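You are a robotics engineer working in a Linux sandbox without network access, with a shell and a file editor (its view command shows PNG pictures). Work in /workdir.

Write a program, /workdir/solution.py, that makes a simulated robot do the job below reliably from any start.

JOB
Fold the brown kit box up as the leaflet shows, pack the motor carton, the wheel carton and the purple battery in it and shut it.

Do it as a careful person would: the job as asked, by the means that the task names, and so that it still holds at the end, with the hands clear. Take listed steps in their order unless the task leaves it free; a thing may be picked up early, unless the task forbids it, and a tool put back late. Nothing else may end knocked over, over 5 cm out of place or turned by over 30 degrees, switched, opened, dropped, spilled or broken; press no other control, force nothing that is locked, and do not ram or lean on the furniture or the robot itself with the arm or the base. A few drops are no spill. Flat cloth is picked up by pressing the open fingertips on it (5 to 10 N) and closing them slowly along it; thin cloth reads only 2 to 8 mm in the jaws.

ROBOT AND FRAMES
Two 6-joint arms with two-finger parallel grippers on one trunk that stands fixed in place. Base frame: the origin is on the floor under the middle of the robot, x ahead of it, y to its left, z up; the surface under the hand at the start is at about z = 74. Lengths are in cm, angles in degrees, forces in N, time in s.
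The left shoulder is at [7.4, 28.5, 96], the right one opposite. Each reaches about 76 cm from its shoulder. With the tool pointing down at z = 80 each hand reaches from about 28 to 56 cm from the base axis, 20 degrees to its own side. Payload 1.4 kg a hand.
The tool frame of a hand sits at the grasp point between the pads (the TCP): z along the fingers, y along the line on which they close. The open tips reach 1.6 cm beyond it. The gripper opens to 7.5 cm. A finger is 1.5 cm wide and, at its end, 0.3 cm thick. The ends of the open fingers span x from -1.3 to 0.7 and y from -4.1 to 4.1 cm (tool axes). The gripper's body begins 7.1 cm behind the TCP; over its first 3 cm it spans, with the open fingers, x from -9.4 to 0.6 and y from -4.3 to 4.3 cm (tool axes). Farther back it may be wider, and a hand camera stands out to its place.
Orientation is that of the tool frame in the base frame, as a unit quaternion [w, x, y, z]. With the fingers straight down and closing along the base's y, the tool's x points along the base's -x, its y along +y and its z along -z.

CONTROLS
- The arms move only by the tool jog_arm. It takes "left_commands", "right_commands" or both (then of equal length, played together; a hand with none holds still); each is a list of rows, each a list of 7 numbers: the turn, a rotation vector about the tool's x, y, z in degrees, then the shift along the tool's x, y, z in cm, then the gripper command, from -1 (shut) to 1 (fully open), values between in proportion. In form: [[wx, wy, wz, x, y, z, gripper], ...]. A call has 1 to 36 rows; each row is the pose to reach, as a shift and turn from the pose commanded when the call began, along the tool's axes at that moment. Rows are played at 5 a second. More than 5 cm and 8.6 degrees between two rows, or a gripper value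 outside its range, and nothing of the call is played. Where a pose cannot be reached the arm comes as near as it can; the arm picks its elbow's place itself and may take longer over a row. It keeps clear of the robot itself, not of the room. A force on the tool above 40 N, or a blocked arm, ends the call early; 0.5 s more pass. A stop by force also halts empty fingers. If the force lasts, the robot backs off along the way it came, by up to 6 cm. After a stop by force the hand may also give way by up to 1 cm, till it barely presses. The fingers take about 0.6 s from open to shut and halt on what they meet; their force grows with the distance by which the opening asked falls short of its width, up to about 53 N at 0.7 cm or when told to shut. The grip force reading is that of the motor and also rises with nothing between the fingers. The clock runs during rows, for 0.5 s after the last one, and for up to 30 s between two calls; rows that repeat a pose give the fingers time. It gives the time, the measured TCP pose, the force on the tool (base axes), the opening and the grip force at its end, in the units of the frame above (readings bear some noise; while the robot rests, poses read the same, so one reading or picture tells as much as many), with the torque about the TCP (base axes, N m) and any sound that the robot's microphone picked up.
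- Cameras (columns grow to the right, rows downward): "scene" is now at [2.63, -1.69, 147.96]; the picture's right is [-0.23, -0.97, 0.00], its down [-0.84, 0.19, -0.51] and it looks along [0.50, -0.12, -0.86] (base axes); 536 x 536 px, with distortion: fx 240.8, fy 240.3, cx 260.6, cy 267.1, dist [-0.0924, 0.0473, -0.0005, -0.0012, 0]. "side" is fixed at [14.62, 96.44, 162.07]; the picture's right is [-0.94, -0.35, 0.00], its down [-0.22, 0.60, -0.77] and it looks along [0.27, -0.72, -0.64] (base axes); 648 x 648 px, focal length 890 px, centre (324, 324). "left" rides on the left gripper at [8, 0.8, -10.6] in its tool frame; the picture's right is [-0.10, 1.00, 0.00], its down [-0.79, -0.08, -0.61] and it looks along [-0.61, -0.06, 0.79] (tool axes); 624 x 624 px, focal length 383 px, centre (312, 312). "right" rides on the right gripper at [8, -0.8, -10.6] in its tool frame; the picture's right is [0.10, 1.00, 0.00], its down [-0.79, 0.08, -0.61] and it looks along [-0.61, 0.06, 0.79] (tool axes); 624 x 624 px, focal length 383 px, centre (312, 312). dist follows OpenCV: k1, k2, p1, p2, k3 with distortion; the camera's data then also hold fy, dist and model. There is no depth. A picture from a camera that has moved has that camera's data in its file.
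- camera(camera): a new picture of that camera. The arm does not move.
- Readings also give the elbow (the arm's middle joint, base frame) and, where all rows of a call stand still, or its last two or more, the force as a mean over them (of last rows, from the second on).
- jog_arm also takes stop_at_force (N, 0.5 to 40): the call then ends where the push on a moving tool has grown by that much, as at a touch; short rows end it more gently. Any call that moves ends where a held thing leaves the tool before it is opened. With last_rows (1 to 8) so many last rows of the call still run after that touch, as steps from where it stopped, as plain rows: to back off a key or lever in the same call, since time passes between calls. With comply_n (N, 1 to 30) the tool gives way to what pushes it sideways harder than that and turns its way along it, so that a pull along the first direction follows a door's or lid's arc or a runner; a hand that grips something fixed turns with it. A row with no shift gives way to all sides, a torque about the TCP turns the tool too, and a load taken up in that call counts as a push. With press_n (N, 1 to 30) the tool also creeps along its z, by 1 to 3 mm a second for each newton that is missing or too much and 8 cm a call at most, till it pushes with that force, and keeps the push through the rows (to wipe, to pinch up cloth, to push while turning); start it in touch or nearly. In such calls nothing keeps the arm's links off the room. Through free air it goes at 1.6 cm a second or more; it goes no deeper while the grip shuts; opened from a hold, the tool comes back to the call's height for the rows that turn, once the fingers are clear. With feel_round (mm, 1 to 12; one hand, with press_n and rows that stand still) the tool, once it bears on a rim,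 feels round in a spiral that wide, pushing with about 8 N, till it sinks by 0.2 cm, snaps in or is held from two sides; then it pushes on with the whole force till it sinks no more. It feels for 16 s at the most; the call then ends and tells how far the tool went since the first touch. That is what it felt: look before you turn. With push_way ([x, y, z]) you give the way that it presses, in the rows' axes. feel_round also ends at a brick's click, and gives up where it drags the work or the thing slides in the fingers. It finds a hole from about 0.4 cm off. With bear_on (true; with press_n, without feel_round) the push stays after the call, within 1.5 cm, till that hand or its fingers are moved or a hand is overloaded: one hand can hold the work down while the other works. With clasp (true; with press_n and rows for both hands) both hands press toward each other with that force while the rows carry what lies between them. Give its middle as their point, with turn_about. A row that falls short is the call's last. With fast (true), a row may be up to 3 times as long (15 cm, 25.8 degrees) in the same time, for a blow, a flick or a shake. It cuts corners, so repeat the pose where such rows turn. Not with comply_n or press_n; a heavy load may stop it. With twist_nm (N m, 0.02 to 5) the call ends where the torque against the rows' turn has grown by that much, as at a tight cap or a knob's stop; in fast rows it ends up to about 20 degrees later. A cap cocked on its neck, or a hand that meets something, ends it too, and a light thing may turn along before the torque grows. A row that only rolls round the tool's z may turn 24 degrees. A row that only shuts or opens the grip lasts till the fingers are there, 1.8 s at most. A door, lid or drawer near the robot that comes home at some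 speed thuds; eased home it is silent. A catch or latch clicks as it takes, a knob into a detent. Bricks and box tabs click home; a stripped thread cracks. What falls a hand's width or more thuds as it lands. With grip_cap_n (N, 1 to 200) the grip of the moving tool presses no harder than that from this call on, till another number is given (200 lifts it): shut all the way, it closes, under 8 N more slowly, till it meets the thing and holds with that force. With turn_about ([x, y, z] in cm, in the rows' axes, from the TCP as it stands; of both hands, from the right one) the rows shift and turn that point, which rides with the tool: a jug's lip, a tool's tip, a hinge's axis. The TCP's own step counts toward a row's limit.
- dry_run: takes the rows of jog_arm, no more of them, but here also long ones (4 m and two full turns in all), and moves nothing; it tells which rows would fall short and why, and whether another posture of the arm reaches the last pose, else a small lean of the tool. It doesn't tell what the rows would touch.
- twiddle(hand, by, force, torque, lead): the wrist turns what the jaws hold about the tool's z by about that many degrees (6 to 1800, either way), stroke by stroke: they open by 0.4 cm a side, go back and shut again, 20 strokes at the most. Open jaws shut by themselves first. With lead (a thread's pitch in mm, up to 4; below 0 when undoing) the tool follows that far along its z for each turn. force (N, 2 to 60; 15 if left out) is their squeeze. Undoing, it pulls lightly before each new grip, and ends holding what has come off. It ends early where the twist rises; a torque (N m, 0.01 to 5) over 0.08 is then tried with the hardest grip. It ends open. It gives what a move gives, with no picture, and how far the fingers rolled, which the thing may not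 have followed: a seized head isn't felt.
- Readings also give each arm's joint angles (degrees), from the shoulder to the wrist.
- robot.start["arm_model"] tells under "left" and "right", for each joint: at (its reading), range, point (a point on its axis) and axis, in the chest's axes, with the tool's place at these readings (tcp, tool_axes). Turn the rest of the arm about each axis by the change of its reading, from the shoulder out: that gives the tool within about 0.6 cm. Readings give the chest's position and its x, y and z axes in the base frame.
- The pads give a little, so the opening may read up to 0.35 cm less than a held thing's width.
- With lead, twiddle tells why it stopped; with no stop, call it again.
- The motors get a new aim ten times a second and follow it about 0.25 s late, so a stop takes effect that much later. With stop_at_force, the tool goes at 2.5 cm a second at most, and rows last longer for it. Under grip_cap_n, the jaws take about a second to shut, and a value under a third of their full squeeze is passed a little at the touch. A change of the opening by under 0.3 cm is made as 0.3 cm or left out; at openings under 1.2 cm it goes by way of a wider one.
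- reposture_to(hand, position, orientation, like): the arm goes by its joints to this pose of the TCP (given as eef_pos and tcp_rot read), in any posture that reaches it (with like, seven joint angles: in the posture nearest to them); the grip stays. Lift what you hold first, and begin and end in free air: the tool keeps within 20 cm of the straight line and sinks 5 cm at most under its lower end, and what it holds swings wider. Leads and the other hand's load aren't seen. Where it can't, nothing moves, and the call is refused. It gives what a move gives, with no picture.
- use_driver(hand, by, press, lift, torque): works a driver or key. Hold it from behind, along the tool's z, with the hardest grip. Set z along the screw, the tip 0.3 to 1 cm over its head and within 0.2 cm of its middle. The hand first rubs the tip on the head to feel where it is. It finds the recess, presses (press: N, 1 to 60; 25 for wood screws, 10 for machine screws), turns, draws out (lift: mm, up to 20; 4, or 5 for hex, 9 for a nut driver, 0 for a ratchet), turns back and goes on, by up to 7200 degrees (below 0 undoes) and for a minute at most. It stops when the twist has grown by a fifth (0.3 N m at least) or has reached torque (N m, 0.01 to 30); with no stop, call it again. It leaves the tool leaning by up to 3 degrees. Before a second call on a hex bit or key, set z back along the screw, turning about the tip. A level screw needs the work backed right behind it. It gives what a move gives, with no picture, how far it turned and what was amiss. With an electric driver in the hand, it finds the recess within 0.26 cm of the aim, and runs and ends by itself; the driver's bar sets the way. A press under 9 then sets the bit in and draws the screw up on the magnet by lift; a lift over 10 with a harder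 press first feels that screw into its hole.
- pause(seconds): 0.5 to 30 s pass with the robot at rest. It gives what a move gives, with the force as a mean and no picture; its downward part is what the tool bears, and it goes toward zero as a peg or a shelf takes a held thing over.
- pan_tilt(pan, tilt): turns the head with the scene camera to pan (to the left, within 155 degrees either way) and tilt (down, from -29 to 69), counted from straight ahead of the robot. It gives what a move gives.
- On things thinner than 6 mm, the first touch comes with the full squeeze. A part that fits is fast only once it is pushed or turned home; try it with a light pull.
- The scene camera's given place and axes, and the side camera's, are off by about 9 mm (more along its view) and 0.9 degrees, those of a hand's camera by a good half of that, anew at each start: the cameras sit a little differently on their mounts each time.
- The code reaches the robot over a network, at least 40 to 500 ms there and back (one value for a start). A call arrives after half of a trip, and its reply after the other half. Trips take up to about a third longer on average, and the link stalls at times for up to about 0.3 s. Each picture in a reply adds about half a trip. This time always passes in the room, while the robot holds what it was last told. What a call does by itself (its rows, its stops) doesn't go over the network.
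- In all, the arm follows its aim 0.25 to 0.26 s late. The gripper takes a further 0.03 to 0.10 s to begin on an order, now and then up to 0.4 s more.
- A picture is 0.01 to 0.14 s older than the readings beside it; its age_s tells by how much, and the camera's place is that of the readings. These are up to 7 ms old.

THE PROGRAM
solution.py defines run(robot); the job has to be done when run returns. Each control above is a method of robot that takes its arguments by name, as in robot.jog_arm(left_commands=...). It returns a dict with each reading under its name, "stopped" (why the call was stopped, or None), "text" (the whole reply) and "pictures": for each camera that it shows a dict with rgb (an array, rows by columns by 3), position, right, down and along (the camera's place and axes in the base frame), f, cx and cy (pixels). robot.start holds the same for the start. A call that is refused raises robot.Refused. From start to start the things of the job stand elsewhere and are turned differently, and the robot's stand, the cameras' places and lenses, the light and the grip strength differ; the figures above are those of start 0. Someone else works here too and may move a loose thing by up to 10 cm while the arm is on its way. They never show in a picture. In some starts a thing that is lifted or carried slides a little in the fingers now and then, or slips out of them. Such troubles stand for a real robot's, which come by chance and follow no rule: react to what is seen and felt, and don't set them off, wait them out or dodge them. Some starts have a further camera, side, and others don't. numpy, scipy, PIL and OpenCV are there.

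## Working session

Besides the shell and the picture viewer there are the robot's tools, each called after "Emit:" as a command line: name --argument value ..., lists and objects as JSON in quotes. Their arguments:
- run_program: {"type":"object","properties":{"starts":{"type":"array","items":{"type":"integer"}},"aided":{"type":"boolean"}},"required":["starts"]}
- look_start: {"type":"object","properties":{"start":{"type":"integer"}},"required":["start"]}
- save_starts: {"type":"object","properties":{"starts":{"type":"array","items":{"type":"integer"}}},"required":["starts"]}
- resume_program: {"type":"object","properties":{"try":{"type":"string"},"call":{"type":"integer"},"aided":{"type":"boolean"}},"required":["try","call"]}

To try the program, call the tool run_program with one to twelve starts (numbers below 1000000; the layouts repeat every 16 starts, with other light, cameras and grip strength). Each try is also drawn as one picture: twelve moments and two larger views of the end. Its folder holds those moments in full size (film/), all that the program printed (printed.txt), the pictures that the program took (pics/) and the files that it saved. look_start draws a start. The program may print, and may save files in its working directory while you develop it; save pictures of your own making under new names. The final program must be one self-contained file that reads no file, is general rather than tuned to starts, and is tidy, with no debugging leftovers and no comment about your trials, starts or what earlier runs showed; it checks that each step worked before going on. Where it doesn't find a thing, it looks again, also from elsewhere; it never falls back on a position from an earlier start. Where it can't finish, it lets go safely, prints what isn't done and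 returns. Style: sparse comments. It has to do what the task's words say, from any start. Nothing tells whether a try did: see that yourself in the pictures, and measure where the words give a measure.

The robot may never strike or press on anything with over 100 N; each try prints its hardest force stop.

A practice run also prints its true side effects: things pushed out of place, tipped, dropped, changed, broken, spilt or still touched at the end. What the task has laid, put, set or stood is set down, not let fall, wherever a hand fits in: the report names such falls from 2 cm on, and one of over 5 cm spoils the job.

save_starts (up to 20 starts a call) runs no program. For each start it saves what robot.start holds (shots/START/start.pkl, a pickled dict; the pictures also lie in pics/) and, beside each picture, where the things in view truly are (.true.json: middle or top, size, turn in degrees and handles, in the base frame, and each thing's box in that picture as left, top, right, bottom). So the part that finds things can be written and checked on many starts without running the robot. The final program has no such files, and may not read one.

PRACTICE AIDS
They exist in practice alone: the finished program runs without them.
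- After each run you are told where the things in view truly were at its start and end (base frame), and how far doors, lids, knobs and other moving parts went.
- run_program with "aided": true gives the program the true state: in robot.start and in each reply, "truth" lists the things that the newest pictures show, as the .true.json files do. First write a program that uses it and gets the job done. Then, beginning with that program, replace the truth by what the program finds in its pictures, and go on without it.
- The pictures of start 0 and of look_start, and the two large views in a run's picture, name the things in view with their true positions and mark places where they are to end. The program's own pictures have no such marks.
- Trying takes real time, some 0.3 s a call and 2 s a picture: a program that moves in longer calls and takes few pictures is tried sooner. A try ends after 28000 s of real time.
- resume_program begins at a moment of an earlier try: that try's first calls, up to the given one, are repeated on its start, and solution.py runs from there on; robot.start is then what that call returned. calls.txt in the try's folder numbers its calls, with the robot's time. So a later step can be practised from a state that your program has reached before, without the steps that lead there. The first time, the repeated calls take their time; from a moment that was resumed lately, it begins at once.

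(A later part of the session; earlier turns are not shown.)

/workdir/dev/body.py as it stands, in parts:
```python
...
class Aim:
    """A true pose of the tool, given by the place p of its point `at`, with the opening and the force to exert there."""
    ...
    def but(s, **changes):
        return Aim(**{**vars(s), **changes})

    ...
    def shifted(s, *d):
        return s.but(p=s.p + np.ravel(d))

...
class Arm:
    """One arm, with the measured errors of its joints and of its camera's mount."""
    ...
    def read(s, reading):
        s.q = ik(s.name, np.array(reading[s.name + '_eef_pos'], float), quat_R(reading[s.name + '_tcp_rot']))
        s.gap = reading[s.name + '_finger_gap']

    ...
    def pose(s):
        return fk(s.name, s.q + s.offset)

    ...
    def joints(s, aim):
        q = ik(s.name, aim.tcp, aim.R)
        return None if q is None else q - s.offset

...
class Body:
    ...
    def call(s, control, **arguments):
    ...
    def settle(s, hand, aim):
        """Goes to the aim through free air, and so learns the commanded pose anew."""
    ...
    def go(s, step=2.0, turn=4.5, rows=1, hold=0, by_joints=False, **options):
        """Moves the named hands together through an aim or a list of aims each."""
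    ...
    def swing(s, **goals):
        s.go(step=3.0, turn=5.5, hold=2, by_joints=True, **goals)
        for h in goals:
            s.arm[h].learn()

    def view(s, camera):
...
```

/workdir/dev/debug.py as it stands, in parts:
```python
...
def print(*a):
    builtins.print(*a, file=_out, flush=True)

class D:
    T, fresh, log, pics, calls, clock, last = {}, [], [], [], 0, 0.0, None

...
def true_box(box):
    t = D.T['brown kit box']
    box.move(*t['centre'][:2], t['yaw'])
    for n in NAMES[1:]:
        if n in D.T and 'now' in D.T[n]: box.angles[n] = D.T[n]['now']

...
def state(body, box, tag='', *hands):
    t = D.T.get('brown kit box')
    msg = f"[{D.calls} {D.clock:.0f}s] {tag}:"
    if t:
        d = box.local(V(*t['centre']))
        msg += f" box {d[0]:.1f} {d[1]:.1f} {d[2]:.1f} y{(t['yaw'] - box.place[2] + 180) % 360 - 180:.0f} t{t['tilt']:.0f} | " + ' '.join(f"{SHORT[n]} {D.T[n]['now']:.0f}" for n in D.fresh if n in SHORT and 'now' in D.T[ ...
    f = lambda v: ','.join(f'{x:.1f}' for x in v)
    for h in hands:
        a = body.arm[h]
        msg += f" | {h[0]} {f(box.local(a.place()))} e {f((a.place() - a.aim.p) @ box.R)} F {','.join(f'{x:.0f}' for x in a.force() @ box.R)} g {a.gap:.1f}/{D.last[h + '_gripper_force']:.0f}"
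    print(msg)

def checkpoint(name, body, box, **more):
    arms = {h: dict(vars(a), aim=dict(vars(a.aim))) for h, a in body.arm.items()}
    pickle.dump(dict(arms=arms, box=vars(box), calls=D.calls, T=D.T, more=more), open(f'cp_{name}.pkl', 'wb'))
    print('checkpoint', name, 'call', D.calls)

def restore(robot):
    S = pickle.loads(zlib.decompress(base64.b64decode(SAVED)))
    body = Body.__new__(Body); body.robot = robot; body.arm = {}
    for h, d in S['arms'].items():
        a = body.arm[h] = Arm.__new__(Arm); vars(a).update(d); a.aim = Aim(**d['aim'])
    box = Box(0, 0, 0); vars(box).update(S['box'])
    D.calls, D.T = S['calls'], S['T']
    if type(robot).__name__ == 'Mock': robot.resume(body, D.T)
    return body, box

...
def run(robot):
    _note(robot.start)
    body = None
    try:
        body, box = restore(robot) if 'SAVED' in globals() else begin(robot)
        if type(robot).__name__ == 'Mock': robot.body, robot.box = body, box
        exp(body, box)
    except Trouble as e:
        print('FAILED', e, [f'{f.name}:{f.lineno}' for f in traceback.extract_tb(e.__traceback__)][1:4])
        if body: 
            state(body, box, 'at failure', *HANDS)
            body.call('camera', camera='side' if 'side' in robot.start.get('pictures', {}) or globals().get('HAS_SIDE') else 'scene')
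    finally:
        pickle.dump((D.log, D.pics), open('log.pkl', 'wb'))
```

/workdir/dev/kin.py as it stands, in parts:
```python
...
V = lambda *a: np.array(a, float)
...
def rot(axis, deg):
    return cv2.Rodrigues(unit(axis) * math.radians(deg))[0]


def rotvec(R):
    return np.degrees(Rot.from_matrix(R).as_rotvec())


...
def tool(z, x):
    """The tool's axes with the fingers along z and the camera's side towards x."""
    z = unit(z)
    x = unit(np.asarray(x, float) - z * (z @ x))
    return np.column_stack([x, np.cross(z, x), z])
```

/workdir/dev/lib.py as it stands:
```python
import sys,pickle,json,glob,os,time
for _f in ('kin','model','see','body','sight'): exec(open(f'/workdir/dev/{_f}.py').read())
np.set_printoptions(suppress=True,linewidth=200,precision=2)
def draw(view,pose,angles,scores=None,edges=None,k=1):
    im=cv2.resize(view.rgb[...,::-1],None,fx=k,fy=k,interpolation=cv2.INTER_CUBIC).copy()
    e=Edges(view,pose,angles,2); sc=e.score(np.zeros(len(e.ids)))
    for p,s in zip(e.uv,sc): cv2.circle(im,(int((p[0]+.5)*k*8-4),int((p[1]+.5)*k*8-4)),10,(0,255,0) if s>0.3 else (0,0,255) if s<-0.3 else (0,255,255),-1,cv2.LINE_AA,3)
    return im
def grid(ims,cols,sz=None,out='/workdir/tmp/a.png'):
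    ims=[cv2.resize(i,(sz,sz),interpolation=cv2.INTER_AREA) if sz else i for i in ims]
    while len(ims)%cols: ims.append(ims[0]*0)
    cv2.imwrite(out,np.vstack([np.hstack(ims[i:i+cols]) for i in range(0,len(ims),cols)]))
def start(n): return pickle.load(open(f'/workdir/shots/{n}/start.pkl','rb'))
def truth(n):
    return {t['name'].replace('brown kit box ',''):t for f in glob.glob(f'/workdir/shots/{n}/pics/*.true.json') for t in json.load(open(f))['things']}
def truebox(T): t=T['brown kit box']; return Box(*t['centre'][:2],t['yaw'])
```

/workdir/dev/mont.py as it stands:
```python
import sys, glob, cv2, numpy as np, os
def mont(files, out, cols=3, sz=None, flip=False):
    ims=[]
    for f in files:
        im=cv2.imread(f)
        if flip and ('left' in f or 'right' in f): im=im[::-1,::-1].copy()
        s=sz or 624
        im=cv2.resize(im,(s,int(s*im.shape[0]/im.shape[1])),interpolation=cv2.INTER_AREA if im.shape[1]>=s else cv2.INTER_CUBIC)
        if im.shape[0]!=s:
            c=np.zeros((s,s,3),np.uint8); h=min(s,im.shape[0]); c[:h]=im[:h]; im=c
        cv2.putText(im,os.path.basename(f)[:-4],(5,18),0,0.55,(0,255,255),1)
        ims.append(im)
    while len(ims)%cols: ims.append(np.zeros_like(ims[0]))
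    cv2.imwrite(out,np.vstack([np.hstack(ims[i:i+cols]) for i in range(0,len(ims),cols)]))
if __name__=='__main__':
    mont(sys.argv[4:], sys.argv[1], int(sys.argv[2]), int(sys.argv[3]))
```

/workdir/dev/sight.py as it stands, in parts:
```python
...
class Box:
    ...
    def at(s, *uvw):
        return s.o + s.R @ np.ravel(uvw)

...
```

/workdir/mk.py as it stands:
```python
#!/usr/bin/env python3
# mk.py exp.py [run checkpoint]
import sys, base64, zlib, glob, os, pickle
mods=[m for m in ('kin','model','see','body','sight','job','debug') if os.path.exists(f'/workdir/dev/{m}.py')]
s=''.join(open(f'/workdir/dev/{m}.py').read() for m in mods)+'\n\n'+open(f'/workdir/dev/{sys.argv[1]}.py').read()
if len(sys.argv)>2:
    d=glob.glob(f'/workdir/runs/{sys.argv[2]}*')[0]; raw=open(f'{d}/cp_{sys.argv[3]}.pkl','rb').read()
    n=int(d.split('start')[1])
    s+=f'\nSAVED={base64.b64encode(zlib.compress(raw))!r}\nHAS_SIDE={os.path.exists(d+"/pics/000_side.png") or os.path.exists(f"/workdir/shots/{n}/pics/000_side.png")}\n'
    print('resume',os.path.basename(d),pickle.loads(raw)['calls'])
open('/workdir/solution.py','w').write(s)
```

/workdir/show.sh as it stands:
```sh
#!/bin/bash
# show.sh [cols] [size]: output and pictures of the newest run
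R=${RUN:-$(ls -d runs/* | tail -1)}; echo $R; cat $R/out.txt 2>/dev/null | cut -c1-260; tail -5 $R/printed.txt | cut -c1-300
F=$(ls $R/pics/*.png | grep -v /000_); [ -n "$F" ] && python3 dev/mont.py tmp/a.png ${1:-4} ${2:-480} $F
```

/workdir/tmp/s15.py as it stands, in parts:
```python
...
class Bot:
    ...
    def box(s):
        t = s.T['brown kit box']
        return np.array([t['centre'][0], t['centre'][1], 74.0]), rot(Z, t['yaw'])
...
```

```bash
cd /workdir && python3 - <<'E'
s=open('dev/debug.py').read()
s=s.replace("    T, fresh, log, pics, calls, clock, last = {}, [], [], [], 0, 0.0, None","    T, fresh, log, pics, calls, clock, last, cps = {}, [], [], [], 0, 0.0, None, {}")
s=s.replace("    print(msg)\n","    print(msg)\n    D.cps[D.calls] = snapshot(body, box)\n")
s=s[:s.index("def checkpoint(")]+'''def snapshot(body, box):
    arms = {h: dict(vars(a), aim=dict(vars(a.aim))) for h, a in body.arm.items()}
    return pickle.dumps(dict(arms=arms, box=vars(box), calls=D.calls, T=D.T))

def checkpoint(name, body, box):
    D.cps[name] = snapshot(body, box)
    print('checkpoint', name, 'call', D.calls)

'''+s[s.index("def restore("):]
s=s.replace("        pickle.dump((D.log, D.pics), open('log.pkl', 'wb'))","        pickle.dump((D.log, D.pics), open('log.pkl', 'wb'))\n        pickle.dump(D.cps, open('cps.pkl', 'wb'))")
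open('dev/debug.py','w').write(s)
s=open('mk.py').read()
s=s.replace("raw=open(f'{d}/cp_{sys.argv[3]}.pkl','rb').read()","k=sys.argv[3]; raw=open(f'{d}/cp_{k}.pkl','rb').read() if os.path.exists(f'{d}/cp_{k}.pkl') else pickle.load(open(f'{d}/cps.pkl','rb'))[int(k) if k.isdigit() else k]")
open('mk.py','w').write(s)
E
head -3 runs/024_start3/calls.txt; tail -2 runs/024_start3/calls.txt
cat > dev/e15.py <<'E'
def exp(body, box):
    RR = lambda f: box.R @ rot(Y, -f) @ tool(V(0, -0.3, -1), Y)
    def I(u, w, f, g, F=0, side=0):
        return Aim(box.at(u, 1, w), RR(f), g, box.R @ V(-side, 0, -F), V(0, -g / 2, 1.6))
    P = 14
    arm = body.arm['left']
    st = lambda t: state(body, box, t, 'left')
    D.calls = 55
    body.settle('left', I(7.1, 8, 0, 7.5))
    body.view('side'); true_box(box); st('start')
    for attempt in range(2):
        a0 = max(box.angles['right side'], 20)
        s = 4.8 * np.sin(np.radians(a0)) + .2
        body.go(left=[I(6.9, 2.5, -2, 7.5), I(6.9, 0.3, -2, 7.5), I(6.9, 0.3, -2, 7.5, P)], hold=1, step=0.7); st('down')
        g = 6.9
        while g > 5.8:
            body.go(left=I(6.9, 0.3, -2, g, P), hold=1); st('close')
            if D.last['left_gripper_force'] > 4: break
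            g -= 0.3
        u0 = 9.15 + 4.8 * np.cos(np.radians(a0)) - arm.gap
        for a in np.arange(a0 + 10, 66, 10):
            ui = u0 + 0.2 + 0.6 * a / 90
            d = V(9.15 + 4.8 * np.cos(np.radians(a)) - ui, 4.8 * np.sin(np.radians(a)))
            g = np.sqrt(d @ d - s * s); f = np.degrees(np.arctan2(d[1], d[0]) - np.arctan2(s, g))
            body.go(left=I(u0, 0.3, f, g, P), turn=6); st(f'a {a:.0f} f {f:.0f} g {g:.1f}')
        for f, g in ((15, 3.8), (0, 3.2), (0, 2.4), (0, 1.6), (0, 0.8), (0, 0.4)):
            body.go(left=I(u0 + (5 - g) * .3, 0.3, f, g, P), turn=4, rows=3); st(f'f {f:.0f} g {g:.1f}')
        body.view('left'); body.view('side')
        if attempt:
            for f in (15, 30, 45, 58):
                body.go(left=I(8.8, 0.3, f, 0.8, P), turn=4, rows=3); st(f'f {f:.0f}')
            body.view('side')
            body.go(left=I(8.8, 0.3, 0, 0.8, P), turn=4, rows=3); st('back')
        for g in (2, 3.5, 5, 7.5):
            body.go(left=[I(8.5, .3, 0, g, 10)], rows=3, hold=1); st('opening')
        body.go(left=[I(8.5, .3, 0, 7.5), I(7.5, 6, 0, 7.5)], hold=2); st('released')
        body.call('pause', seconds=10); st('after 10 s'); true_box(box)
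    body.view('side')
E
./mk.py e15 020_start3 cal && python3 dev/mock.py 3
```

```text
1 1.7 s reposture_to
2 3.1 s reposture_to
3 3.3 s camera
54 160.1 s pause
55 160.3 s camera
resume 020_start3 29
mock ok 70
```

Emit:
resume_program --try "024_start3" --call 55 --aided true

```text
start 3: the program ran to its end; ended at 259 s after 52 calls; force stops 0; side effects: none; picture: runs/025_start3/film.png
truly, at the start (base frame, cm): brown kit box middle [38.3, 10.3, 74.1], turned 4.0 degrees; motor carton middle [39.7, -20.1, 75.9], turned 8.0 degrees; brown kit box inside top [38.3, 10.5, 74.3], turned 4.0 degrees; wheel carton middle [40.4, -27.6, 75.6], turned 8.0 degrees; purple battery middle [41.2, -35.0, 75.2], turned 3.0 degrees; brown kit box left front ear middle [27.5, -1.6, 74.1], turned to -0.0 degrees (shut 90.0, open 0.0); brown kit box left side middle [26.8, 9.6, 74.1], turned to 0.0 degrees (shut 90.0, open 0.0); blue parts tray middle [40.4, -27.6, 74.6], turned 6.0 degrees; brown kit box front wall middle [39.0, -0.7, 74.1], turned to -0.0 degrees (shut 90.0, open 0.0); brown kit box wall top middle [39.1, -3.5, 74.1], turned to -0.0 degrees (shut 90.0, open 0.0); brown kit box inner wall middle [39.3, -6.1, 74.1], turned to 0.0 degrees (shut 90.0, open 0.0); brown kit box left back ear middle [26.1, 20.6, 74.1], turned to 0.0 degrees (shut 90.0, open 0.0); brown kit box back wall middle [37.6, 21.4, 74.1], turned to -0.0 degrees (shut 90.0, open 0.0); brown kit box right front ear middle [50.5, -0.2, 74.1], turned to -0.0 degrees (shut 90.0, open 0.0); brown kit box right side middle [49.8, 11.1, 74.1], turned to 0.0 degrees (shut 90.0, open 0.0); brown kit box left lid wing middle [26.4, 31.6, 74.1], turned to 0.0 degrees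 (shut 90.0, open 0.0)
truly, at the end (base frame, cm): brown kit box middle [38.2, 10.3, 74.2], turned 0.0 degrees; motor carton middle [39.7, -20.1, 75.9], turned 8.0 degrees; brown kit box inside top [38.2, 10.5, 74.3], turned 0.0 degrees; wheel carton middle [40.4, -27.6, 75.6], turned 8.0 degrees; purple battery middle [41.2, -35.0, 75.2], turned 3.0 degrees; brown kit box right side middle [49.7, 10.4, 74.6], turned to 9.9 degrees (shut 90.0, open 0.0); brown kit box right back ear middle [49.6, 21.4, 74.6], turned to 0.6 degrees (shut 90.0, open 0.0); brown kit box back wall middle [38.1, 21.4, 74.2], turned to -0.0 degrees (shut 90.0, open 0.0); brown kit box right front ear middle [49.7, -0.9, 74.6], turned to 0.8 degrees (shut 90.0, open 0.0); brown kit box front wall middle [38.2, -0.8, 74.2], turned to 0.1 degrees (shut 90.0, open 0.0); brown kit box wall top middle [38.2, -3.5, 74.2], turned to -0.0 degrees (shut 90.0, open 0.0); brown kit box left side middle [26.6, 10.2, 74.2], turned to 0.1 degrees (shut 90.0, open 0.0); brown kit box inner wall middle [38.3, -6.2, 74.2], turned to -0.0 degrees (shut 90.0, open 0.0); brown kit box right lid wing middle [48.6, 32.3, 74.2], turned to 1.3 degrees (shut 90.0, open 0.0); brown kit box left back ear middle [26.5, 21.2, 74.2], turned to 0.2 degrees (shut 90.0, open 0.0); brown kit box lid middle [38.0, 31.9, 74.1], turned to 0.0 degrees (shut 90.0, open 0.0)
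truly, parts that move: brown kit box left front ear turns from 90 (shut) to 0 (open) degrees: -0 at the start, -0 to -0 on the way, -0 at the end; brown kit box left side turns from 90 (shut) to 0 (open) degrees: 0 at the start, 0 to 0.1 on the way, 0.1 at the end; brown kit box front wall turns from 90 (shut) to 0 (open) degrees: -0 at the start, -0 to 0.6 on the way, 0.1 at the end; brown kit box wall top turns from 90 (shut) to 0 (open) degrees: -0 at the start, -0 to -0 on the way, -0 at the end; brown kit box inner wall turns from 90 (shut) to 0 (open) degrees: 0 at the start, 0 to 0 on the way, -0 at the end; brown kit box left back ear turns from 90 (shut) to 0 (open) degrees: 0 at the start, 0 to 0.2 on the way, 0.2 at the end; brown kit box back wall turns from 90 (shut) to 0 (open) degrees: -0 at the start, -0 to 1.9 on the way, -0 at the end; brown kit box right front ear turns from 90 (shut) to 0 (open) degrees: -0 at the start, -0 to 1.1 on the way, 0.8 at the end
```

```bash
cd /workdir && ./show.sh 4 480
```

```text
runs/025_start3
[57 162s] start: box 0.0 0.0 0.1 y0 t0 | RS 21 | l 11.3,1.3,7.7 e 0.0,0.0,0.0 F -1,0,2 g 7.5/0
[58 167s] down: box 0.0 0.0 0.1 y0 t0 | RS 21 | l 6.9,1.0,0.2 e 0.0,-0.0,-0.1 F -0,0,-13 g 7.5/0
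[59 168s] close: box 0.2 -0.0 0.1 y0 t0 | RS 21 | l 7.1,1.0,0.3 e 0.2,-0.0,-0.0 F -0,-0,-13 g 6.9/0
[60 169s] close: box 0.2 -0.0 0.1 y1 t0 | RS 22 | l 7.1,1.0,0.3 e 0.2,-0.0,-0.0 F -1,-0,-14 g 6.6/2
[61 170s] close: box 0.2 -0.0 0.1 y0 t0 | RS 22 | l 7.3,1.0,0.3 e 0.4,-0.0,-0.0 F -1,-0,-13 g 6.4/5
[62 171s] a 31 f 5 g 5.9: box 0.1 -0.0 0.1 y0 t0 | RS 33 | l 7.6,1.0,0.3 e 0.4,-0.0,-0.0 F -1,-0,-13 g 5.9/1
[63 173s] a 41 f 13 g 5.7: box 0.1 -0.0 0.1 y0 t0 | RS 42 | l 7.6,1.0,0.3 e 0.4,-0.0,-0.0 F -1,-0,-13 g 5.6/1
[64 174s] a 51 f 21 g 5.5: box 0.1 -0.0 0.1 y0 t0 | RS 48 | l 7.5,1.0,0.3 e 0.3,-0.0,-0.0 F -1,-0,-12 g 5.6/1
[65 175s] a 61 f 29 g 5.2: box -0.2 0.0 0.1 y0 t0 | RS 51 | l 7.5,1.0,0.3 e 0.3,-0.0,-0.0 F -3,0,-9 g 5.3/0
[66 177s] f 15 g 3.8: box -1.3 0.2 0.1 y0 t0 | RS 23 | l 8.4,1.3,0.4 e 0.8,0.3,0.1 F -1,-0,-14 g 4.0/11
[67 178s] f 0 g 3.2: box -1.3 0.2 0.3 y0 t1 | RS 11 | l 9.1,1.1,0.4 e 1.3,0.1,0.1 F -1,0,-12 g 3.5/15
[68 180s] f 0 g 2.4: box -1.3 0.2 0.1 y0 t0 | RS 12 | l 9.7,1.0,0.6 e 1.7,0.0,0.3 F -1,-1,-14 g 2.8/20
[69 181s] f 0 g 1.6: box -1.4 0.2 0.1 y-1 t0 | RS 16 | l 10.3,1.0,0.9 e 2.0,0.0,0.6 F -2,-1,-14 g 2.1/26
[70 183s] f 0 g 0.8: box -1.5 0.2 0.1 y-1 t0 | RS 19 | l 10.8,1.0,1.2 e 2.3,0.0,0.9 F -2,-1,-14 g 1.6/39
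[71 185s] f 0 g 0.4: box -1.5 0.2 0.1 y-1 t0 | RS 22 | l 11.0,1.0,1.4 e 2.4,0.0,1.1 F -1,-1,-15 g 1.2/49
[74 187s] opening: box -3.0 0.4 1.2 y-1 t7 | RS 7 RBE 1 RFE 1 BW 2 RLW 1 | l 9.7,1.1,0.2 e 1.2,0.1,-0.1 F -1,-0,-8 g 2.0/0
[75 189s] opening: box -3.4 0.7 1.2 y-2 t7 | RS 7 RBE 1 RFE 1 BW 2 RLW 1 | l 9.4,1.2,0.2 e 0.9,0.2,-0.1 F -1,-0,-8 g 3.5/0
[76 190s] opening: box -3.7 0.8 1.2 y-3 t7 | RS 7 RBE 1 RFE 1 BW 2 RLW 1 | l 9.3,1.2,0.2 e 0.8,0.2,-0.1 F -1,-0,-10 g 5.0/0
[77 192s] opening: box -3.9 1.1 1.2 y-5 t7 | RS 6 RBE 1 RFE 1 BW 2 RLW 1 FW 1 | l 9.0,1.2,0.3 e 0.5,0.2,-0.0 F -0,-0,-9 g 7.5/0
[78 194s] released: box -4.0 1.1 0.1 y-5 t0 | RS 15 RBE 1 RFE 1 RLW 1 | l 7.7,1.2,6.0 e 0.2,0.2,0.0 F -0,-1,-2 g 7.5/0
[79 205s] after 10 s: box -4.0 1.1 0.1 y-5 t0 | RS 15 RBE 1 RFE 1 RLW 1 | l 7.7,1.1,6.1 e 0.2,0.1,0.1 F -0,-1,-1 g 7.5/0
[80 210s] down: box 0.0 0.0 0.1 y0 t0 | RS 15 RBE 1 RFE 1 RLW 1 | l 6.9,1.1,0.2 e -0.0,0.1,-0.1 F -0,-0,-14 g 7.5/0
[81 211s] close: box 0.1 0.0 0.1 y0 t0 | RS 15 RBE 1 RFE 1 RLW 1 | l 7.1,1.1,0.3 e 0.2,0.1,-0.0 F -0,-1,-15 g 6.9/0
[82 213s] close: box 0.1 0.0 0.1 y0 t0 | RS 16 RBE 1 RFE 1 RLW 1 | l 7.2,1.1,0.3 e 0.3,0.1,-0.0 F -1,-1,-15 g 6.8/8
[83 214s] a 30 f 5 g 6.2: box 0.1 0.0 0.1 y0 t0 | RS 27 RBE 1 RFE 1 RLW 1 | l 7.4,1.1,0.3 e 0.5,0.1,-0.0 F -1,-1,-13 g 6.2/4
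[84 215s] a 40 f 12 g 6.0: box 0.0 0.0 0.1 y0 t0 | RS 36 RBE 1 RFE 1 RLW 1 | l 7.4,1.1,0.3 e 0.5,0.1,-0.0 F -1,-1,-14 g 5.9/0
[85 217s] a 50 f 20 g 5.8: box -0.1 0.1 0.1 y0 t0 | RS 44 RBE 1 RFE 1 RLW 1 | l 7.4,1.1,0.2 e 0.4,0.1,-0.1 F -2,0,-11 g 5.6/0
[86 218s] a 60 f 27 g 5.5: box -0.1 0.1 0.1 y0 t0 | RS 48 RBE 1 RFE 1 RLW 1 | l 7.3,1.1,0.3 e 0.4,0.1,-0.0 F -3,-0,-10 g 5.6/0
[87 220s] f 15 g 3.8: box -0.9 0.2 0.1 y-1 t0 | RS 19 RBE 1 RFE 1 RLW 1 | l 7.7,1.3,0.2 e 0.4,0.3,-0.1 F -1,0,-13 g 3.8/0
[88 221s] f 0 g 3.2: box -0.8 0.2 0.2 y-1 t0 | RS 2 RBE 1 RFE 1 RLW 1 | l 7.9,1.3,0.2 e 0.5,0.3,-0.1 F -1,-0,-12 g 3.2/3
[89 223s] f 0 g 2.4: box -0.8 0.2 0.1 y-1 t0 | RS 1 RBE 1 RFE 1 RLW 1 | l 8.0,1.2,0.2 e 0.3,0.2,-0.1 F -0,-0,-14 g 2.5/2
[90 224s] f 0 g 1.6: box -0.7 0.2 0.2 y-1 t0 | RS 1 RBE 1 RFE 1 RLW 1 | l 8.1,1.2,0.2 e 0.2,0.2,-0.1 F -0,-0,-13 g 1.7/3
[91 226s] f 0 g 0.8: box -0.7 0.2 0.2 y-1 t0 | RS 2 RBE 1 RFE 1 RLW 1 | l 8.4,1.1,0.3 e 0.2,0.1,-0.0 F -1,-0,-12 g 0.9/4
[92 227s] f 0 g 0.4: box -0.6 0.2 0.2 y-1 t0 | RS 4 RBE 1 RFE 1 RLW 1 | l 8.5,1.1,0.3 e 0.2,0.1,-0.0 F -1,-0,-13 g 0.4/2
[95 230s] f 15: box -0.6 0.2 0.1 y-1 t0 | RS 10 RBE 1 RFE 1 RLW 1 | l 8.2,1.2,0.2 e -0.6,0.2,-0.1 F 0,-0,-14 g 0.8/0
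[96 232s] f 30: box -0.6 0.2 0.1 y-1 t0 | RS 10 RBE 1 RFE 1 RLW 1 | l 8.1,1.2,0.1 e -0.7,0.2,-0.2 F 2,-1,-16 g 0.7/0
[97 233s] f 45: box -0.6 0.2 0.1 y-1 t0 | RS 10 RBE 1 RFE 1 RLW 1 | l 8.0,1.3,-0.1 e -0.8,0.3,-0.4 F 5,-1,-18 g 0.7/0
[98 235s] f 58: box -0.6 0.2 0.1 y-1 t0 | RS 10 RBE 1 RFE 1 RLW 1 | l 7.9,1.3,-0.2 e -0.9,0.3,-0.5 F 4,-1,-15 g 0.7/0
[100 239s] back: box -0.5 0.2 0.5 y-1 t2 | RS 2 RBE 1 RFE 1 RLW 1 | l 8.6,1.3,0.2 e -0.2,0.3,-0.1 F 1,-1,-20 g 0.8/0
[101 240s] opening: box -0.3 0.1 0.3 y-1 t1 | RS 1 RBE 1 RFE 1 RLW 1 | l 7.8,1.3,0.3 e -0.7,0.3,0.0 F 1,-1,-16 g 2.0/0
[102 242s] opening: box -0.2 0.1 0.4 y0 t1 | RS 1 RBE 1 RFE 1 RLW 1 | l 6.5,1.3,0.5 e -2.0,0.3,0.2 F 2,-1,-17 g 3.5/0
[103 244s] opening: box 0.1 0.0 0.4 y0 t2 | RS 2 RBE 1 RFE 1 RLW 1 | l 5.5,1.4,0.9 e -3.0,0.4,0.6 F 2,-1,-18 g 5.0/0
[104 245s] opening: box 1.9 0.1 0.4 y-1 t1 | RS 1 RBE 1 RFE 1 RLW 1 | l 4.8,1.3,1.4 e -3.7,0.3,1.1 F 3,-0,-19 g 7.4/0
[105 248s] released: box 4.6 -0.8 0.2 y2 t0 | RS 10 RBE 1 RFE 1 RLW 1 | l 7.5,0.7,5.8 e 0.0,-0.3,-0.2 F -0,-1,-8 g 7.5/0
[106 259s] after 10 s: box 4.6 -0.8 0.2 y2 t0 | RS 10 RBE 1 RFE 1 RLW 1 | l 7.6,0.7,5.9 e 0.1,-0.3,-0.1 F -0,-1,-8 g 7.5/0
```

```bash
cd /workdir && cat > tmp/j1.py <<'E'
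exec(open('dev/lib.py').read())
cps=pickle.load(open(f'runs/{sys.argv[1]}/cps.pkl','rb')); h=sys.argv[2]
for k in map(int,sys.argv[3:]):
    S=pickle.loads(cps[k]); d=S['arms'][h]; a=Arm.__new__(Arm); vars(a).update(d); a.aim=Aim(**d['aim'])
    q=a.joints(a.aim); print(k,'want',q.round(0),'err',(a.q-q).round(1),'sent',(a.sent-q).round(1),'way',a.way.round(0),'rot',rotvec(a.pose()[1]@a.aim.R.T).round(1))
E
python3 tmp/j1.py 025_start3 left 61 62 63 64 65 66 67 95 96 97 98
```

```text
61 want [ 22.  52.  80.  43.  75. -63.] err [-0.3 -0.2  0.4 -1.3 -0.3 -0.3] sent [ 0.1  3.1  2.4 -2.4  1.1 -0.3] way [ 1. -1.  1. -1. -1.  1.] rot [-0.6 -1.  -0. ]
62 want [ 24.  46.  91.  31.  79. -63.] err [-0.1  0.   0.1 -0.9  0.2 -0.1] sent [0.1 3.2 2.6 0.3 1.8 0.2] way [ 1. -1.  1. -1.  1.  1.] rot [-0.1 -0.8  0.1]
63 want [ 25.  41. 102.  18.  82. -62.] err [-0.2  0.1  0.1 -1.1  0.   0.1] sent [0.1 3.2 2.8 2.8 0.9 0.7] way [ 1. -1.  1. -1.  1.  1.] rot [-0.4 -0.8  0.3]
64 want [ 27.  37. 112.   6.  86. -62.] err [-0.4  0.1  0.1 -0.9 -0.5 -0.1] sent [ 0.1  3.2  2.9  5.3 -0.1  1.2] way [ 1. -1.  1. -1.  1.  1.] rot [-0.6 -0.4  0.1]
65 want [ 29.  34. 121.  -7.  91. -62.] err [-0.5  0.2  0.  -0.7 -0.9 -0.2] sent [ 0.1  3.2  3.   7.7 -1.1  0.7] way [ 1. -1.  1. -1.  1. -1.] rot [-0.8 -0.2 -0.1]
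66 want [ 26.  39. 106.  14.  83. -62.] err [-0.1  0.3 -0.4 -1.   1.8 -0. ] sent [-0.2  5.2  1.9  5.  -1.5  0.9] way [-1.  1. -1.  1. -1.  1.] rot [ 1.  -1.7  0.7]
67 want [ 23.  49.  86.  38.  76. -63.] err [-0.1 -0.2  0.1 -2.5  1.9 -0. ] sent [-0.2  5.2  1.6  0.3  0.2 -1.1] way [-1.  1. -1.  1. -1. -1.] rot [ 0.7 -3.1  0.4]
95 want [ 28.  34. 118.   8.  82. -64.] err [-0.1 -0.3  0.3  1.1 -0.4 -0.2] sent [ 0.1  2.9  2.8  5.1 -0.   1.4] way [ 1. -1.  1. -1.  1.  1.] rot [ 0.2  1.1 -0.2]
96 want [ 32.  31. 133. -17.  90. -64.] err [-0.  -0.6  0.2  2.1 -0.6  0.2] sent [ 0.1  2.9  2.9  9.5 -1.6  1.2] way [ 1. -1.  1. -1.  1. -1.] rot [ 0.4  1.7 -0.1]
97 want [ 36.  36. 144. -47.  99. -66.] err [ 0.4 -0.4  0.7  1.4  0.3 -0.4] sent [ 0.1  4.9  2.7 12.9 -2.7  1.7] way [ 1.  1.  1. -1.  1. -1.] rot [ 1.5  1.2 -0.5]
98 want [ 39.  48. 149. -75. 106. -70.] err [ 0.3 -1.4  1.   3.  -0.3  0.6] sent [ 0.1  4.8  2.2 15.1 -2.8  2.2] way [ 1.  1.  1. -1.  1. -1.] rot [ 1.1  2.4 -0.2]
```

View /workdir/tmp/a.png

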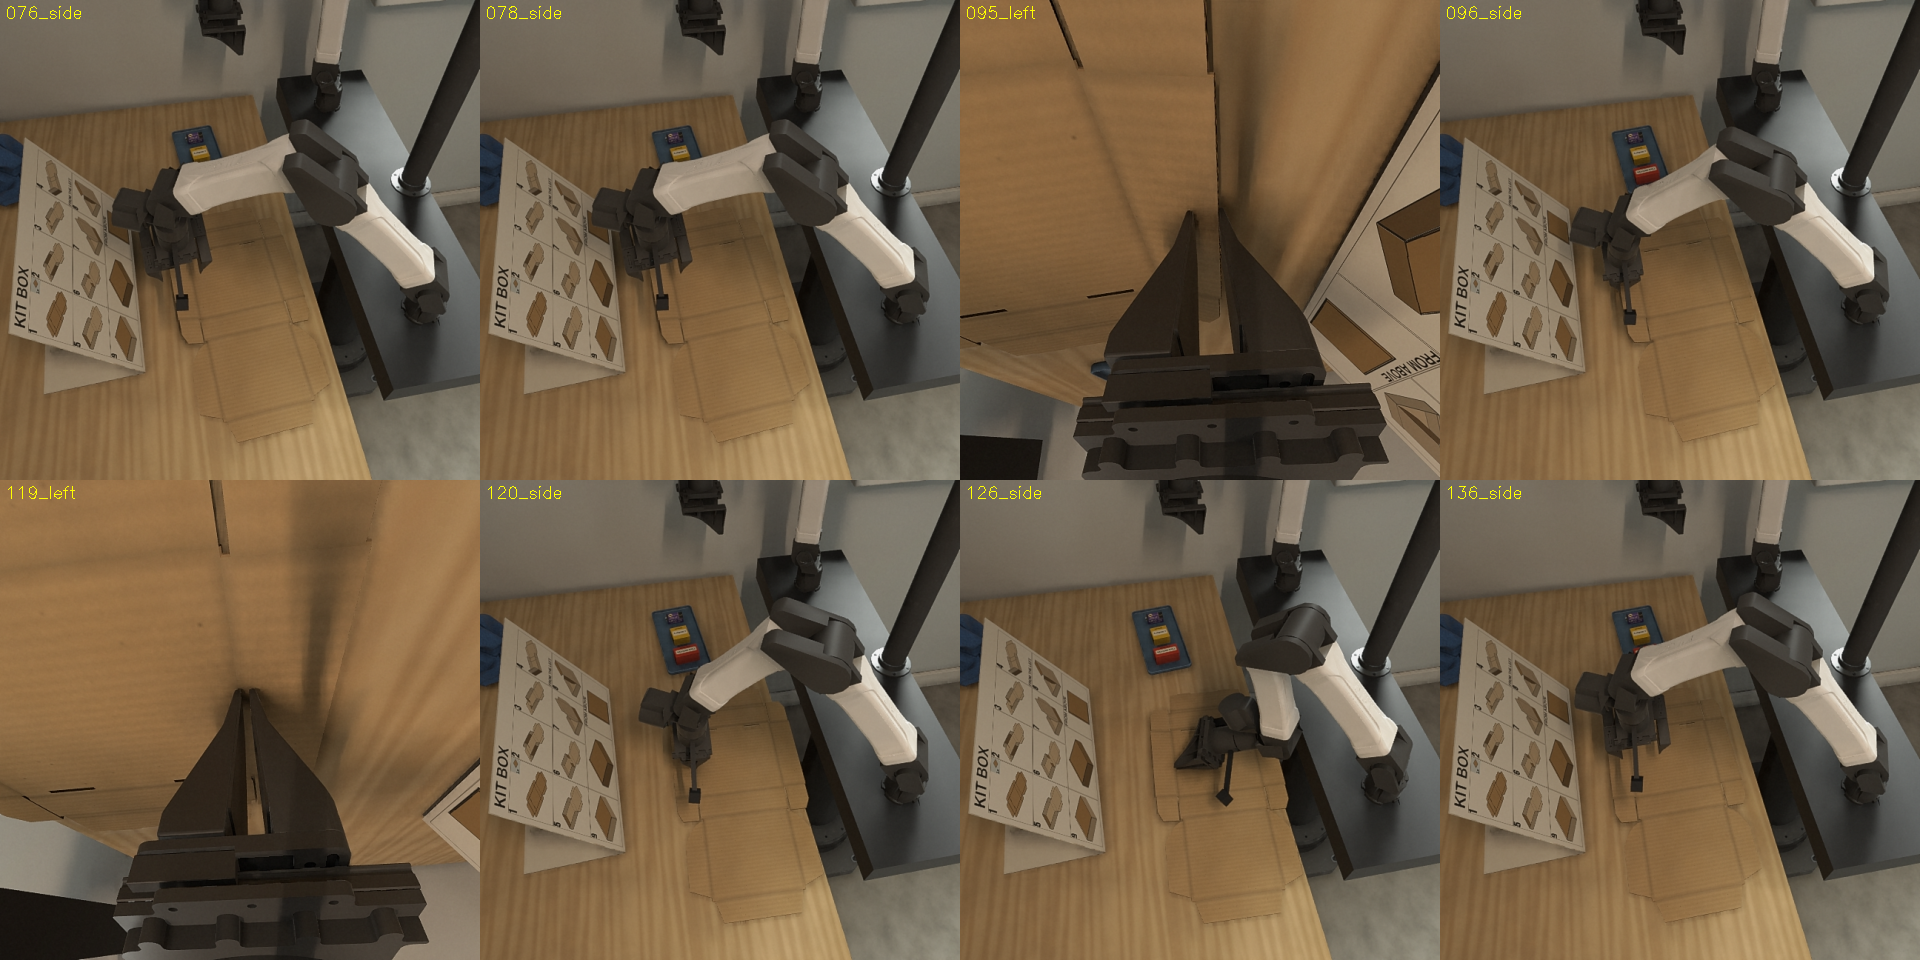

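```bash
cd /workdir && cat > dev/e16.py <<'E'
def exp(body, box):
    R = box.R @ rot(Y, 4) @ tool(V(0, -0.45, -1), Y)
    def S(a, r, N=0, T=0, up=0, out=0):
        c, s = np.cos(np.radians(a)), np.sin(np.radians(a))
        return Aim(box.at(9.15 + r * c + out, 4, r * s + up), R, 7.5, box.R @ V(-N * c - T * s, 0, -N * s + T * c), V(0, 3.75, 1.6))
    st = lambda t: state(body, box, t, 'left')
    H = Aim(box.at(-5, 0, 0.3), box.R @ tool(V(0.1, 0.9, -1), -Y))
    body.swing(left=S(0, 5.4, up=6), right=H.shifted(0, 0, 5))
    body.go(right=[H, H.but(F=(0, 0, -14))], step=1); state(body, box, 'hold', 'right')
    body.view('side')
    for top in (40, 90, 90, 130, 165):
        true_box(box); a0 = box.angles['right side']
        c, s = np.cos(np.radians(a0)), np.sin(np.radians(a0))
        e = min(4.8 * s, 1.5)
        d = S(a0, 4.8, up=-e, out=0.8)
        body.go(left=[d.shifted(0, 0, 4), d, d.but(F=(0, 0, -4 * (a0 < 15)))], step=1)
        body.go(left=S(a0, 4.8, up=-e).but(F=box.R @ V(-6, 0, -2 * (a0 < 15))), hold=1, step=0.3); st('in')
        for a1 in np.arange(a0 // 20 * 20 + 20, top + 19, 20):
            a1 = min(a1, top)
            path = []
            for a in np.linspace(a0, a1, 5)[1:]:
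                N = np.interp(a, (0, 30, 60, 80), (6, 6, 3, 0)) * (1 if e < 0.5 else 0.6)
                if a <= 90: path.append(S(a, 4.8, N, np.interp(a, (0, 60), (0.5, 2.5)), up=-e))
                else: path.append(S(a, 4.8 - max(e, 1.2), 0, 2.5, up=0.3 * (a - 90) / 90))
            body.go(left=path); st(f'a {a1:.0f}'); a0 = a1
        if top > 100: body.view('side')
        cur = body.arm['left'].aim
        body.go(left=[S(a, 3.8, 0, 1) for a in range(int(top), 89, -15)] + [S(90, 3.5, out=6)] if top > 80 else [cur.but(F=(0, 0, 0)).shifted(box.R @ V(2, 0, 0))], step=1); st('released')
        body.call('pause', seconds=5); st('after 5 s')
        body.go(left=S(0, 5.4, up=7))
    body.call('pause', seconds=30); st('after 30 s')
    body.view('side')
E
./mk.py e16 020_start3 cal && python3 dev/mock.py 3
```

```text
resume 020_start3 29
mock ok 88
```

Emit:
resume_program --try "020_start3" --call 29 --aided true

```text
start 3: the program ran to its end; ended at 242 s after 60 calls; force stops 0; side effects: kit box is still touched; picture: runs/026_start3/film.png
truly, at the start (base frame, cm): brown kit box middle [38.3, 10.3, 74.1], turned 4.0 degrees; motor carton middle [39.7, -20.1, 75.9], turned 8.0 degrees; brown kit box inside top [38.3, 10.5, 74.3], turned 4.0 degrees; wheel carton middle [40.4, -27.6, 75.6], turned 8.0 degrees; purple battery middle [41.2, -35.0, 75.2], turned 3.0 degrees; brown kit box left front ear middle [27.5, -1.6, 74.1], turned to -0.0 degrees (shut 90.0, open 0.0); brown kit box left side middle [26.8, 9.6, 74.1], turned to 0.0 degrees (shut 90.0, open 0.0); blue parts tray middle [40.4, -27.6, 74.6], turned 6.0 degrees; brown kit box front wall middle [39.0, -0.7, 74.1], turned to -0.0 degrees (shut 90.0, open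 0.0); brown kit box wall top middle [39.1, -3.5, 74.1], turned to -0.0 degrees (shut 90.0, open 0.0); brown kit box inner wall middle [39.3, -6.1, 74.1], turned to 0.0 degrees (shut 90.0, open 0.0); brown kit box left back ear middle [26.1, 20.6, 74.1], turned to 0.0 degrees (shut 90.0, open 0.0); brown kit box back wall middle [37.6, 21.4, 74.1], turned to -0.0 degrees (shut 90.0, open 0.0); brown kit box right front ear middle [50.5, -0.2, 74.1], turned to -0.0 degrees (shut 90.0, open 0.0); brown kit box right side middle [49.8, 11.1, 74.1], turned to 0.0 degrees (shut 90.0, open 0.0); brown kit box left lid wing middle [26.4, 31.6, 74.1], turned to 0.0 degrees (shut 90.0, open 0.0)
truly, at the end (base frame, cm): brown kit box middle [37.8, 10.8, 74.1], turned 6.0 degrees; motor carton middle [39.7, -20.1, 75.9], turned 8.0 degrees; brown kit box inside top [37.7, 11.0, 74.3], turned 6.0 degrees; wheel carton middle [40.4, -27.6, 75.6], turned 8.0 degrees; purple battery middle [41.2, -35.0, 75.2], turned 3.0 degrees; brown kit box left side middle [26.3, 9.5, 74.2], turned to 0.1 degrees (shut 90.0, open 0.0); brown kit box right side middle [49.3, 12.1, 74.2], turned to 0.0 degrees (shut 90.0, open 0.0); brown kit box right back ear middle [48.0, 23.1, 74.2], turned to 0.2 degrees (shut 90.0, open 0.0); brown kit box front wall middle [39.0, -0.2, 74.2], turned to 0.1 degrees (shut 90.0, open 0.0); brown kit box left front ear middle [27.5, -1.6, 74.2], turned to 0.0 degrees (shut 90.0, open 0.0); brown kit box wall top middle [39.3, -2.9, 74.2], turned to -0.0 degrees (shut 90.0, open 0.0); brown kit box back wall middle [36.5, 21.8, 74.1], turned to 0.0 degrees (shut 90.0, open 0.0); brown kit box left back ear middle [25.1, 20.5, 74.2], turned to 0.1 degrees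 (shut 90.0, open 0.0); brown kit box inner wall middle [39.6, -5.6, 74.2], turned to -0.0 degrees (shut 90.0, open 0.0); brown kit box right front ear middle [50.5, 0.9, 74.2], turned to 0.0 degrees (shut 90.0, open 0.0); brown kit box right lid wing middle [45.8, 33.8, 74.2], turned to -0.0 degrees (shut 90.0, open 0.0)
truly, parts that move: brown kit box left front ear turns from 90 (shut) to 0 (open) degrees: -0 at the start, -0 to -0 on the way, 0 at the end; brown kit box left side turns from 90 (shut) to 0 (open) degrees: 0 at the start, 0 to 0.1 on the way, 0.1 at the end; brown kit box front wall turns from 90 (shut) to 0 (open) degrees: -0 at the start, -0 to 0.1 on the way, 0.1 at the end; brown kit box wall top turns from 90 (shut) to 0 (open) degrees: -0 at the start, -0 to -0 on the way, -0 at the end; brown kit box inner wall turns from 90 (shut) to 0 (open) degrees: 0 at the start, 0 to 0 on the way, -0 at the end; brown kit box left back ear turns from 90 (shut) to 0 (open) degrees: 0 at the start, 0 to 0.1 on the way, 0.1 at the end; brown kit box back wall turns from 90 (shut) to 0 (open) degrees: -0 at the start, -0 to 0.1 on the way, 0 at the end; brown kit box right front ear turns from 90 (shut) to 0 (open) degrees: -0 at the start, -0 to 0.1 on the way, 0 at the end
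```

```bash
cd /workdir && ./show.sh 4 480
```

```text
runs/026_start3
[31 95s] hold: box 0.0 0.1 0.1 y0 t0 |  | r -5.4,-0.5,-0.1 e -0.4,-0.5,-0.4 F 0,0,-14 g 0.0/40
[34 100s] in: box 0.0 0.0 0.1 y0 t0 |  | l 13.6,3.7,0.1 e -0.4,-0.3,0.1 F -6,1,-2 g 7.5/0
[35 101s] a 20: box -0.1 0.0 0.1 y0 t0 | RS 6 | l 13.5,3.8,0.7 e -0.2,-0.2,-1.0 F -7,1,3 g 7.5/0
[36 103s] a 40: box -0.5 0.3 0.1 y2 t0 |  | l 9.5,4.8,1.1 e -3.3,0.8,-2.0 F -2,-0,1 g 7.5/0
[37 104s] released: box -0.5 0.3 0.1 y2 t0 |  | l 14.2,3.8,3.3 e -0.6,-0.2,0.2 F 1,0,-1 g 7.5/0
[38 110s] after 5 s: box -0.5 0.3 0.1 y2 t0 |  | l 14.3,3.8,3.3 e -0.5,-0.2,0.2 F 1,0,-1 g 7.5/0
[41 116s] in: box 0.0 0.0 0.1 y0 t0 |  | l 13.5,3.7,0.1 e -0.4,-0.3,0.1 F -5,-0,-4 g 7.5/0
[42 117s] a 20: box 0.0 0.0 0.1 y0 t0 |  | l 10.6,4.4,0.5 e -3.1,0.4,-1.1 F -3,-1,-3 g 7.5/0
[43 119s] a 40: box 0.0 0.0 0.1 y0 t0 |  | l 7.6,5.0,1.1 e -5.2,1.0,-2.0 F -0,-0,-0 g 7.5/0
[44 120s] a 60: box 0.0 0.0 0.1 y0 t0 |  | l 7.8,4.7,2.5 e -3.7,0.7,-1.7 F -0,-1,-2 g 7.5/0
[45 122s] a 80: box 0.0 0.0 0.1 y0 t0 |  | l 7.9,4.2,3.8 e -2.1,0.2,-0.9 F -0,-0,-1 g 7.5/0
[46 124s] a 90: box 0.0 0.0 0.1 y0 t0 |  | l 6.9,4.3,3.9 e -2.3,0.3,-0.9 F -0,-0,-0 g 7.5/0
[47 126s] released: box 0.0 0.0 0.1 y0 t0 |  | l 15.3,3.6,3.8 e 0.1,-0.4,0.3 F 0,0,-1 g 7.5/0
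[48 132s] after 5 s: box 0.0 0.0 0.1 y0 t0 |  | l 15.1,3.7,3.7 e -0.0,-0.3,0.2 F 1,-0,-2 g 7.5/0
[51 137s] in: box 0.0 0.1 0.1 y0 t0 |  | l 13.6,3.7,0.1 e -0.3,-0.3,0.1 F -6,0,-3 g 7.5/0
[52 139s] a 20: box 0.0 0.1 0.1 y0 t0 |  | l 10.6,4.3,0.5 e -3.1,0.3,-1.1 F -3,0,-1 g 7.5/0
[53 140s] a 40: box 0.0 0.1 0.1 y0 t0 |  | l 7.6,5.0,0.9 e -5.3,1.0,-2.2 F -0,-0,-0 g 7.5/0
[54 142s] a 60: box 0.0 0.1 0.1 y0 t0 |  | l 7.7,4.6,2.5 e -3.9,0.6,-1.6 F 0,-0,-1 g 7.5/0
[55 144s] a 80: box 0.0 0.1 0.1 y0 t0 |  | l 7.8,4.2,3.9 e -2.2,0.2,-0.8 F -0,-0,-1 g 7.5/0
[56 145s] a 90: box 0.0 0.1 0.1 y0 t0 |  | l 6.9,4.4,3.9 e -2.3,0.4,-0.9 F -0,-1,-1 g 7.5/0
[57 148s] released: box 0.0 0.1 0.1 y0 t0 |  | l 15.3,3.7,3.6 e 0.2,-0.3,0.1 F 0,0,-1 g 7.5/0
[58 153s] after 5 s: box 0.0 0.1 0.1 y0 t0 |  | l 15.2,3.7,3.6 e 0.0,-0.3,0.1 F 0,-0,-2 g 7.5/0
[61 159s] in: box 0.0 0.0 0.1 y0 t0 |  | l 13.5,3.7,0.1 e -0.4,-0.3,0.1 F -6,0,-3 g 7.5/0
[62 161s] a 20: box 0.0 0.0 0.1 y0 t0 |  | l 10.6,4.3,0.5 e -3.1,0.3,-1.1 F -3,-0,-2 g 7.5/0
[63 162s] a 40: box 0.0 0.0 0.1 y0 t0 |  | l 7.7,4.9,1.0 e -5.2,0.9,-2.1 F -0,-1,-1 g 7.5/0
[64 164s] a 60: box 0.0 0.0 0.1 y0 t0 |  | l 7.8,4.5,2.5 e -3.8,0.5,-1.6 F -0,-0,-1 g 7.5/0
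[65 166s] a 80: box 0.0 0.0 0.1 y0 t0 |  | l 7.9,4.1,3.8 e -2.1,0.1,-0.9 F -0,-0,-1 g 7.5/0
[66 167s] a 100: box 0.0 0.0 0.1 y0 t0 |  | l 6.3,4.4,2.8 e -2.3,0.4,-0.8 F 0,-0,-2 g 7.5/0
[67 169s] a 120: box 0.0 0.0 0.1 y0 t0 |  | l 6.4,4.4,2.7 e -1.0,0.4,-0.5 F -1,-2,-4 g 7.5/0
[68 171s] a 130: box 0.0 0.0 0.1 y0 t0 |  | l 6.5,4.4,2.8 e -0.3,0.4,-0.1 F -1,-2,-7 g 7.5/0
[70 174s] released: box 0.0 0.0 0.1 y0 t0 |  | l 15.4,3.8,3.7 e 0.2,-0.2,0.2 F -0,0,0 g 7.5/0
[71 180s] after 5 s: box 0.0 0.0 0.1 y0 t0 |  | l 15.2,3.9,3.7 e 0.1,-0.1,0.2 F -0,-0,-0 g 7.5/0
[74 185s] in: box 0.0 0.0 0.1 y0 t0 |  | l 13.6,3.9,0.1 e -0.4,-0.1,0.1 F -6,-0,-3 g 7.5/0
[75 187s] a 20: box -0.1 0.0 0.1 y0 t0 |  | l 10.7,4.3,0.5 e -3.0,0.3,-1.1 F -3,0,-0 g 7.5/0
[76 188s] a 40: box -0.1 0.0 0.1 y0 t0 |  | l 7.7,4.9,1.1 e -5.1,0.9,-2.0 F -0,-1,-2 g 7.5/0
[77 190s] a 60: box -0.1 0.0 0.1 y0 t0 |  | l 7.7,4.6,2.5 e -3.8,0.6,-1.6 F 0,-0,-2 g 7.5/0
[78 192s] a 80: box -0.1 0.0 0.1 y0 t0 |  | l 7.8,4.3,3.9 e -2.1,0.3,-0.8 F -0,-1,-2 g 7.5/0
[79 193s] a 100: box 0.0 0.0 0.1 y0 t0 |  | l 6.1,4.6,2.5 e -2.5,0.6,-1.1 F -0,-1,0 g 7.5/0
[80 195s] a 120: box 0.0 0.0 0.1 y0 t0 |  | l 6.4,4.6,2.7 e -1.0,0.6,-0.5 F -2,-2,-3 g 7.5/0
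[81 196s] a 140: box 0.0 0.0 0.1 y0 t0 |  | l 6.6,4.5,2.5 e 0.2,0.5,0.1 F -1,-3,-9 g 7.5/0
[82 198s] a 160: box 0.0 0.0 0.1 y0 t0 |  | l 7.0,4.3,1.8 e 1.2,0.3,0.4 F -2,-3,-7 g 7.5/0
[83 200s] a 165: box -0.1 0.0 0.1 y0 t0 |  | l 7.0,4.3,1.5 e 1.4,0.3,0.3 F -2,-3,-7 g 7.5/0
[85 204s] released: box -0.1 0.0 0.1 y0 t0 |  | l 15.3,3.8,3.7 e 0.1,-0.2,0.2 F -0,0,1 g 7.5/0
[86 209s] after 5 s: box 0.0 0.0 0.1 y0 t0 |  | l 15.1,3.9,3.6 e -0.0,-0.1,0.1 F -0,0,0 g 7.5/0
[88 241s] after 30 s: box 0.0 0.0 0.1 y0 t0 |  | l 14.5,4.0,7.1 e -0.0,-0.0,0.1 F 0,-0,-1 g 7.5/0
```

```bash
cd /workdir && python3 - <<'E'
s=open('dev/e16.py').read()
s=s.replace("    H = Aim(box.at(-5, 0, 0.3), box.R @ tool(V(0.1, 0.9, -1), -Y))\n","    D.calls = 55; body.settle('left', S(0, 5.4, up=8)); body.view('side'); true_box(box)\n    H = Aim(box.at(-7, -1, 0.3), box.R @ tool(V(0.2, 1.0, -1), -Y))\n")
s=s.replace("(40, 90, 90, 130, 165)","(60, 90, 90, 130, 165)").replace("e = min(4.8 * s, 1.5)","e = min(4.8 * s - 0.2, 1.5)").replace("V(-6, 0, -2","V(-3, 0, -2")
s=s.replace("        c, s = np.cos(np.radians(a0))","        if a0 < 10 and type(body.robot).__name__ != 'Mock': break\n        c, s = np.cos(np.radians(a0))")
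open('dev/e16.py','w').write(s)
E
./mk.py e16 020_start3 cal && python3 dev/mock.py 3
```

```text
resume 020_start3 29
mock ok 90
```

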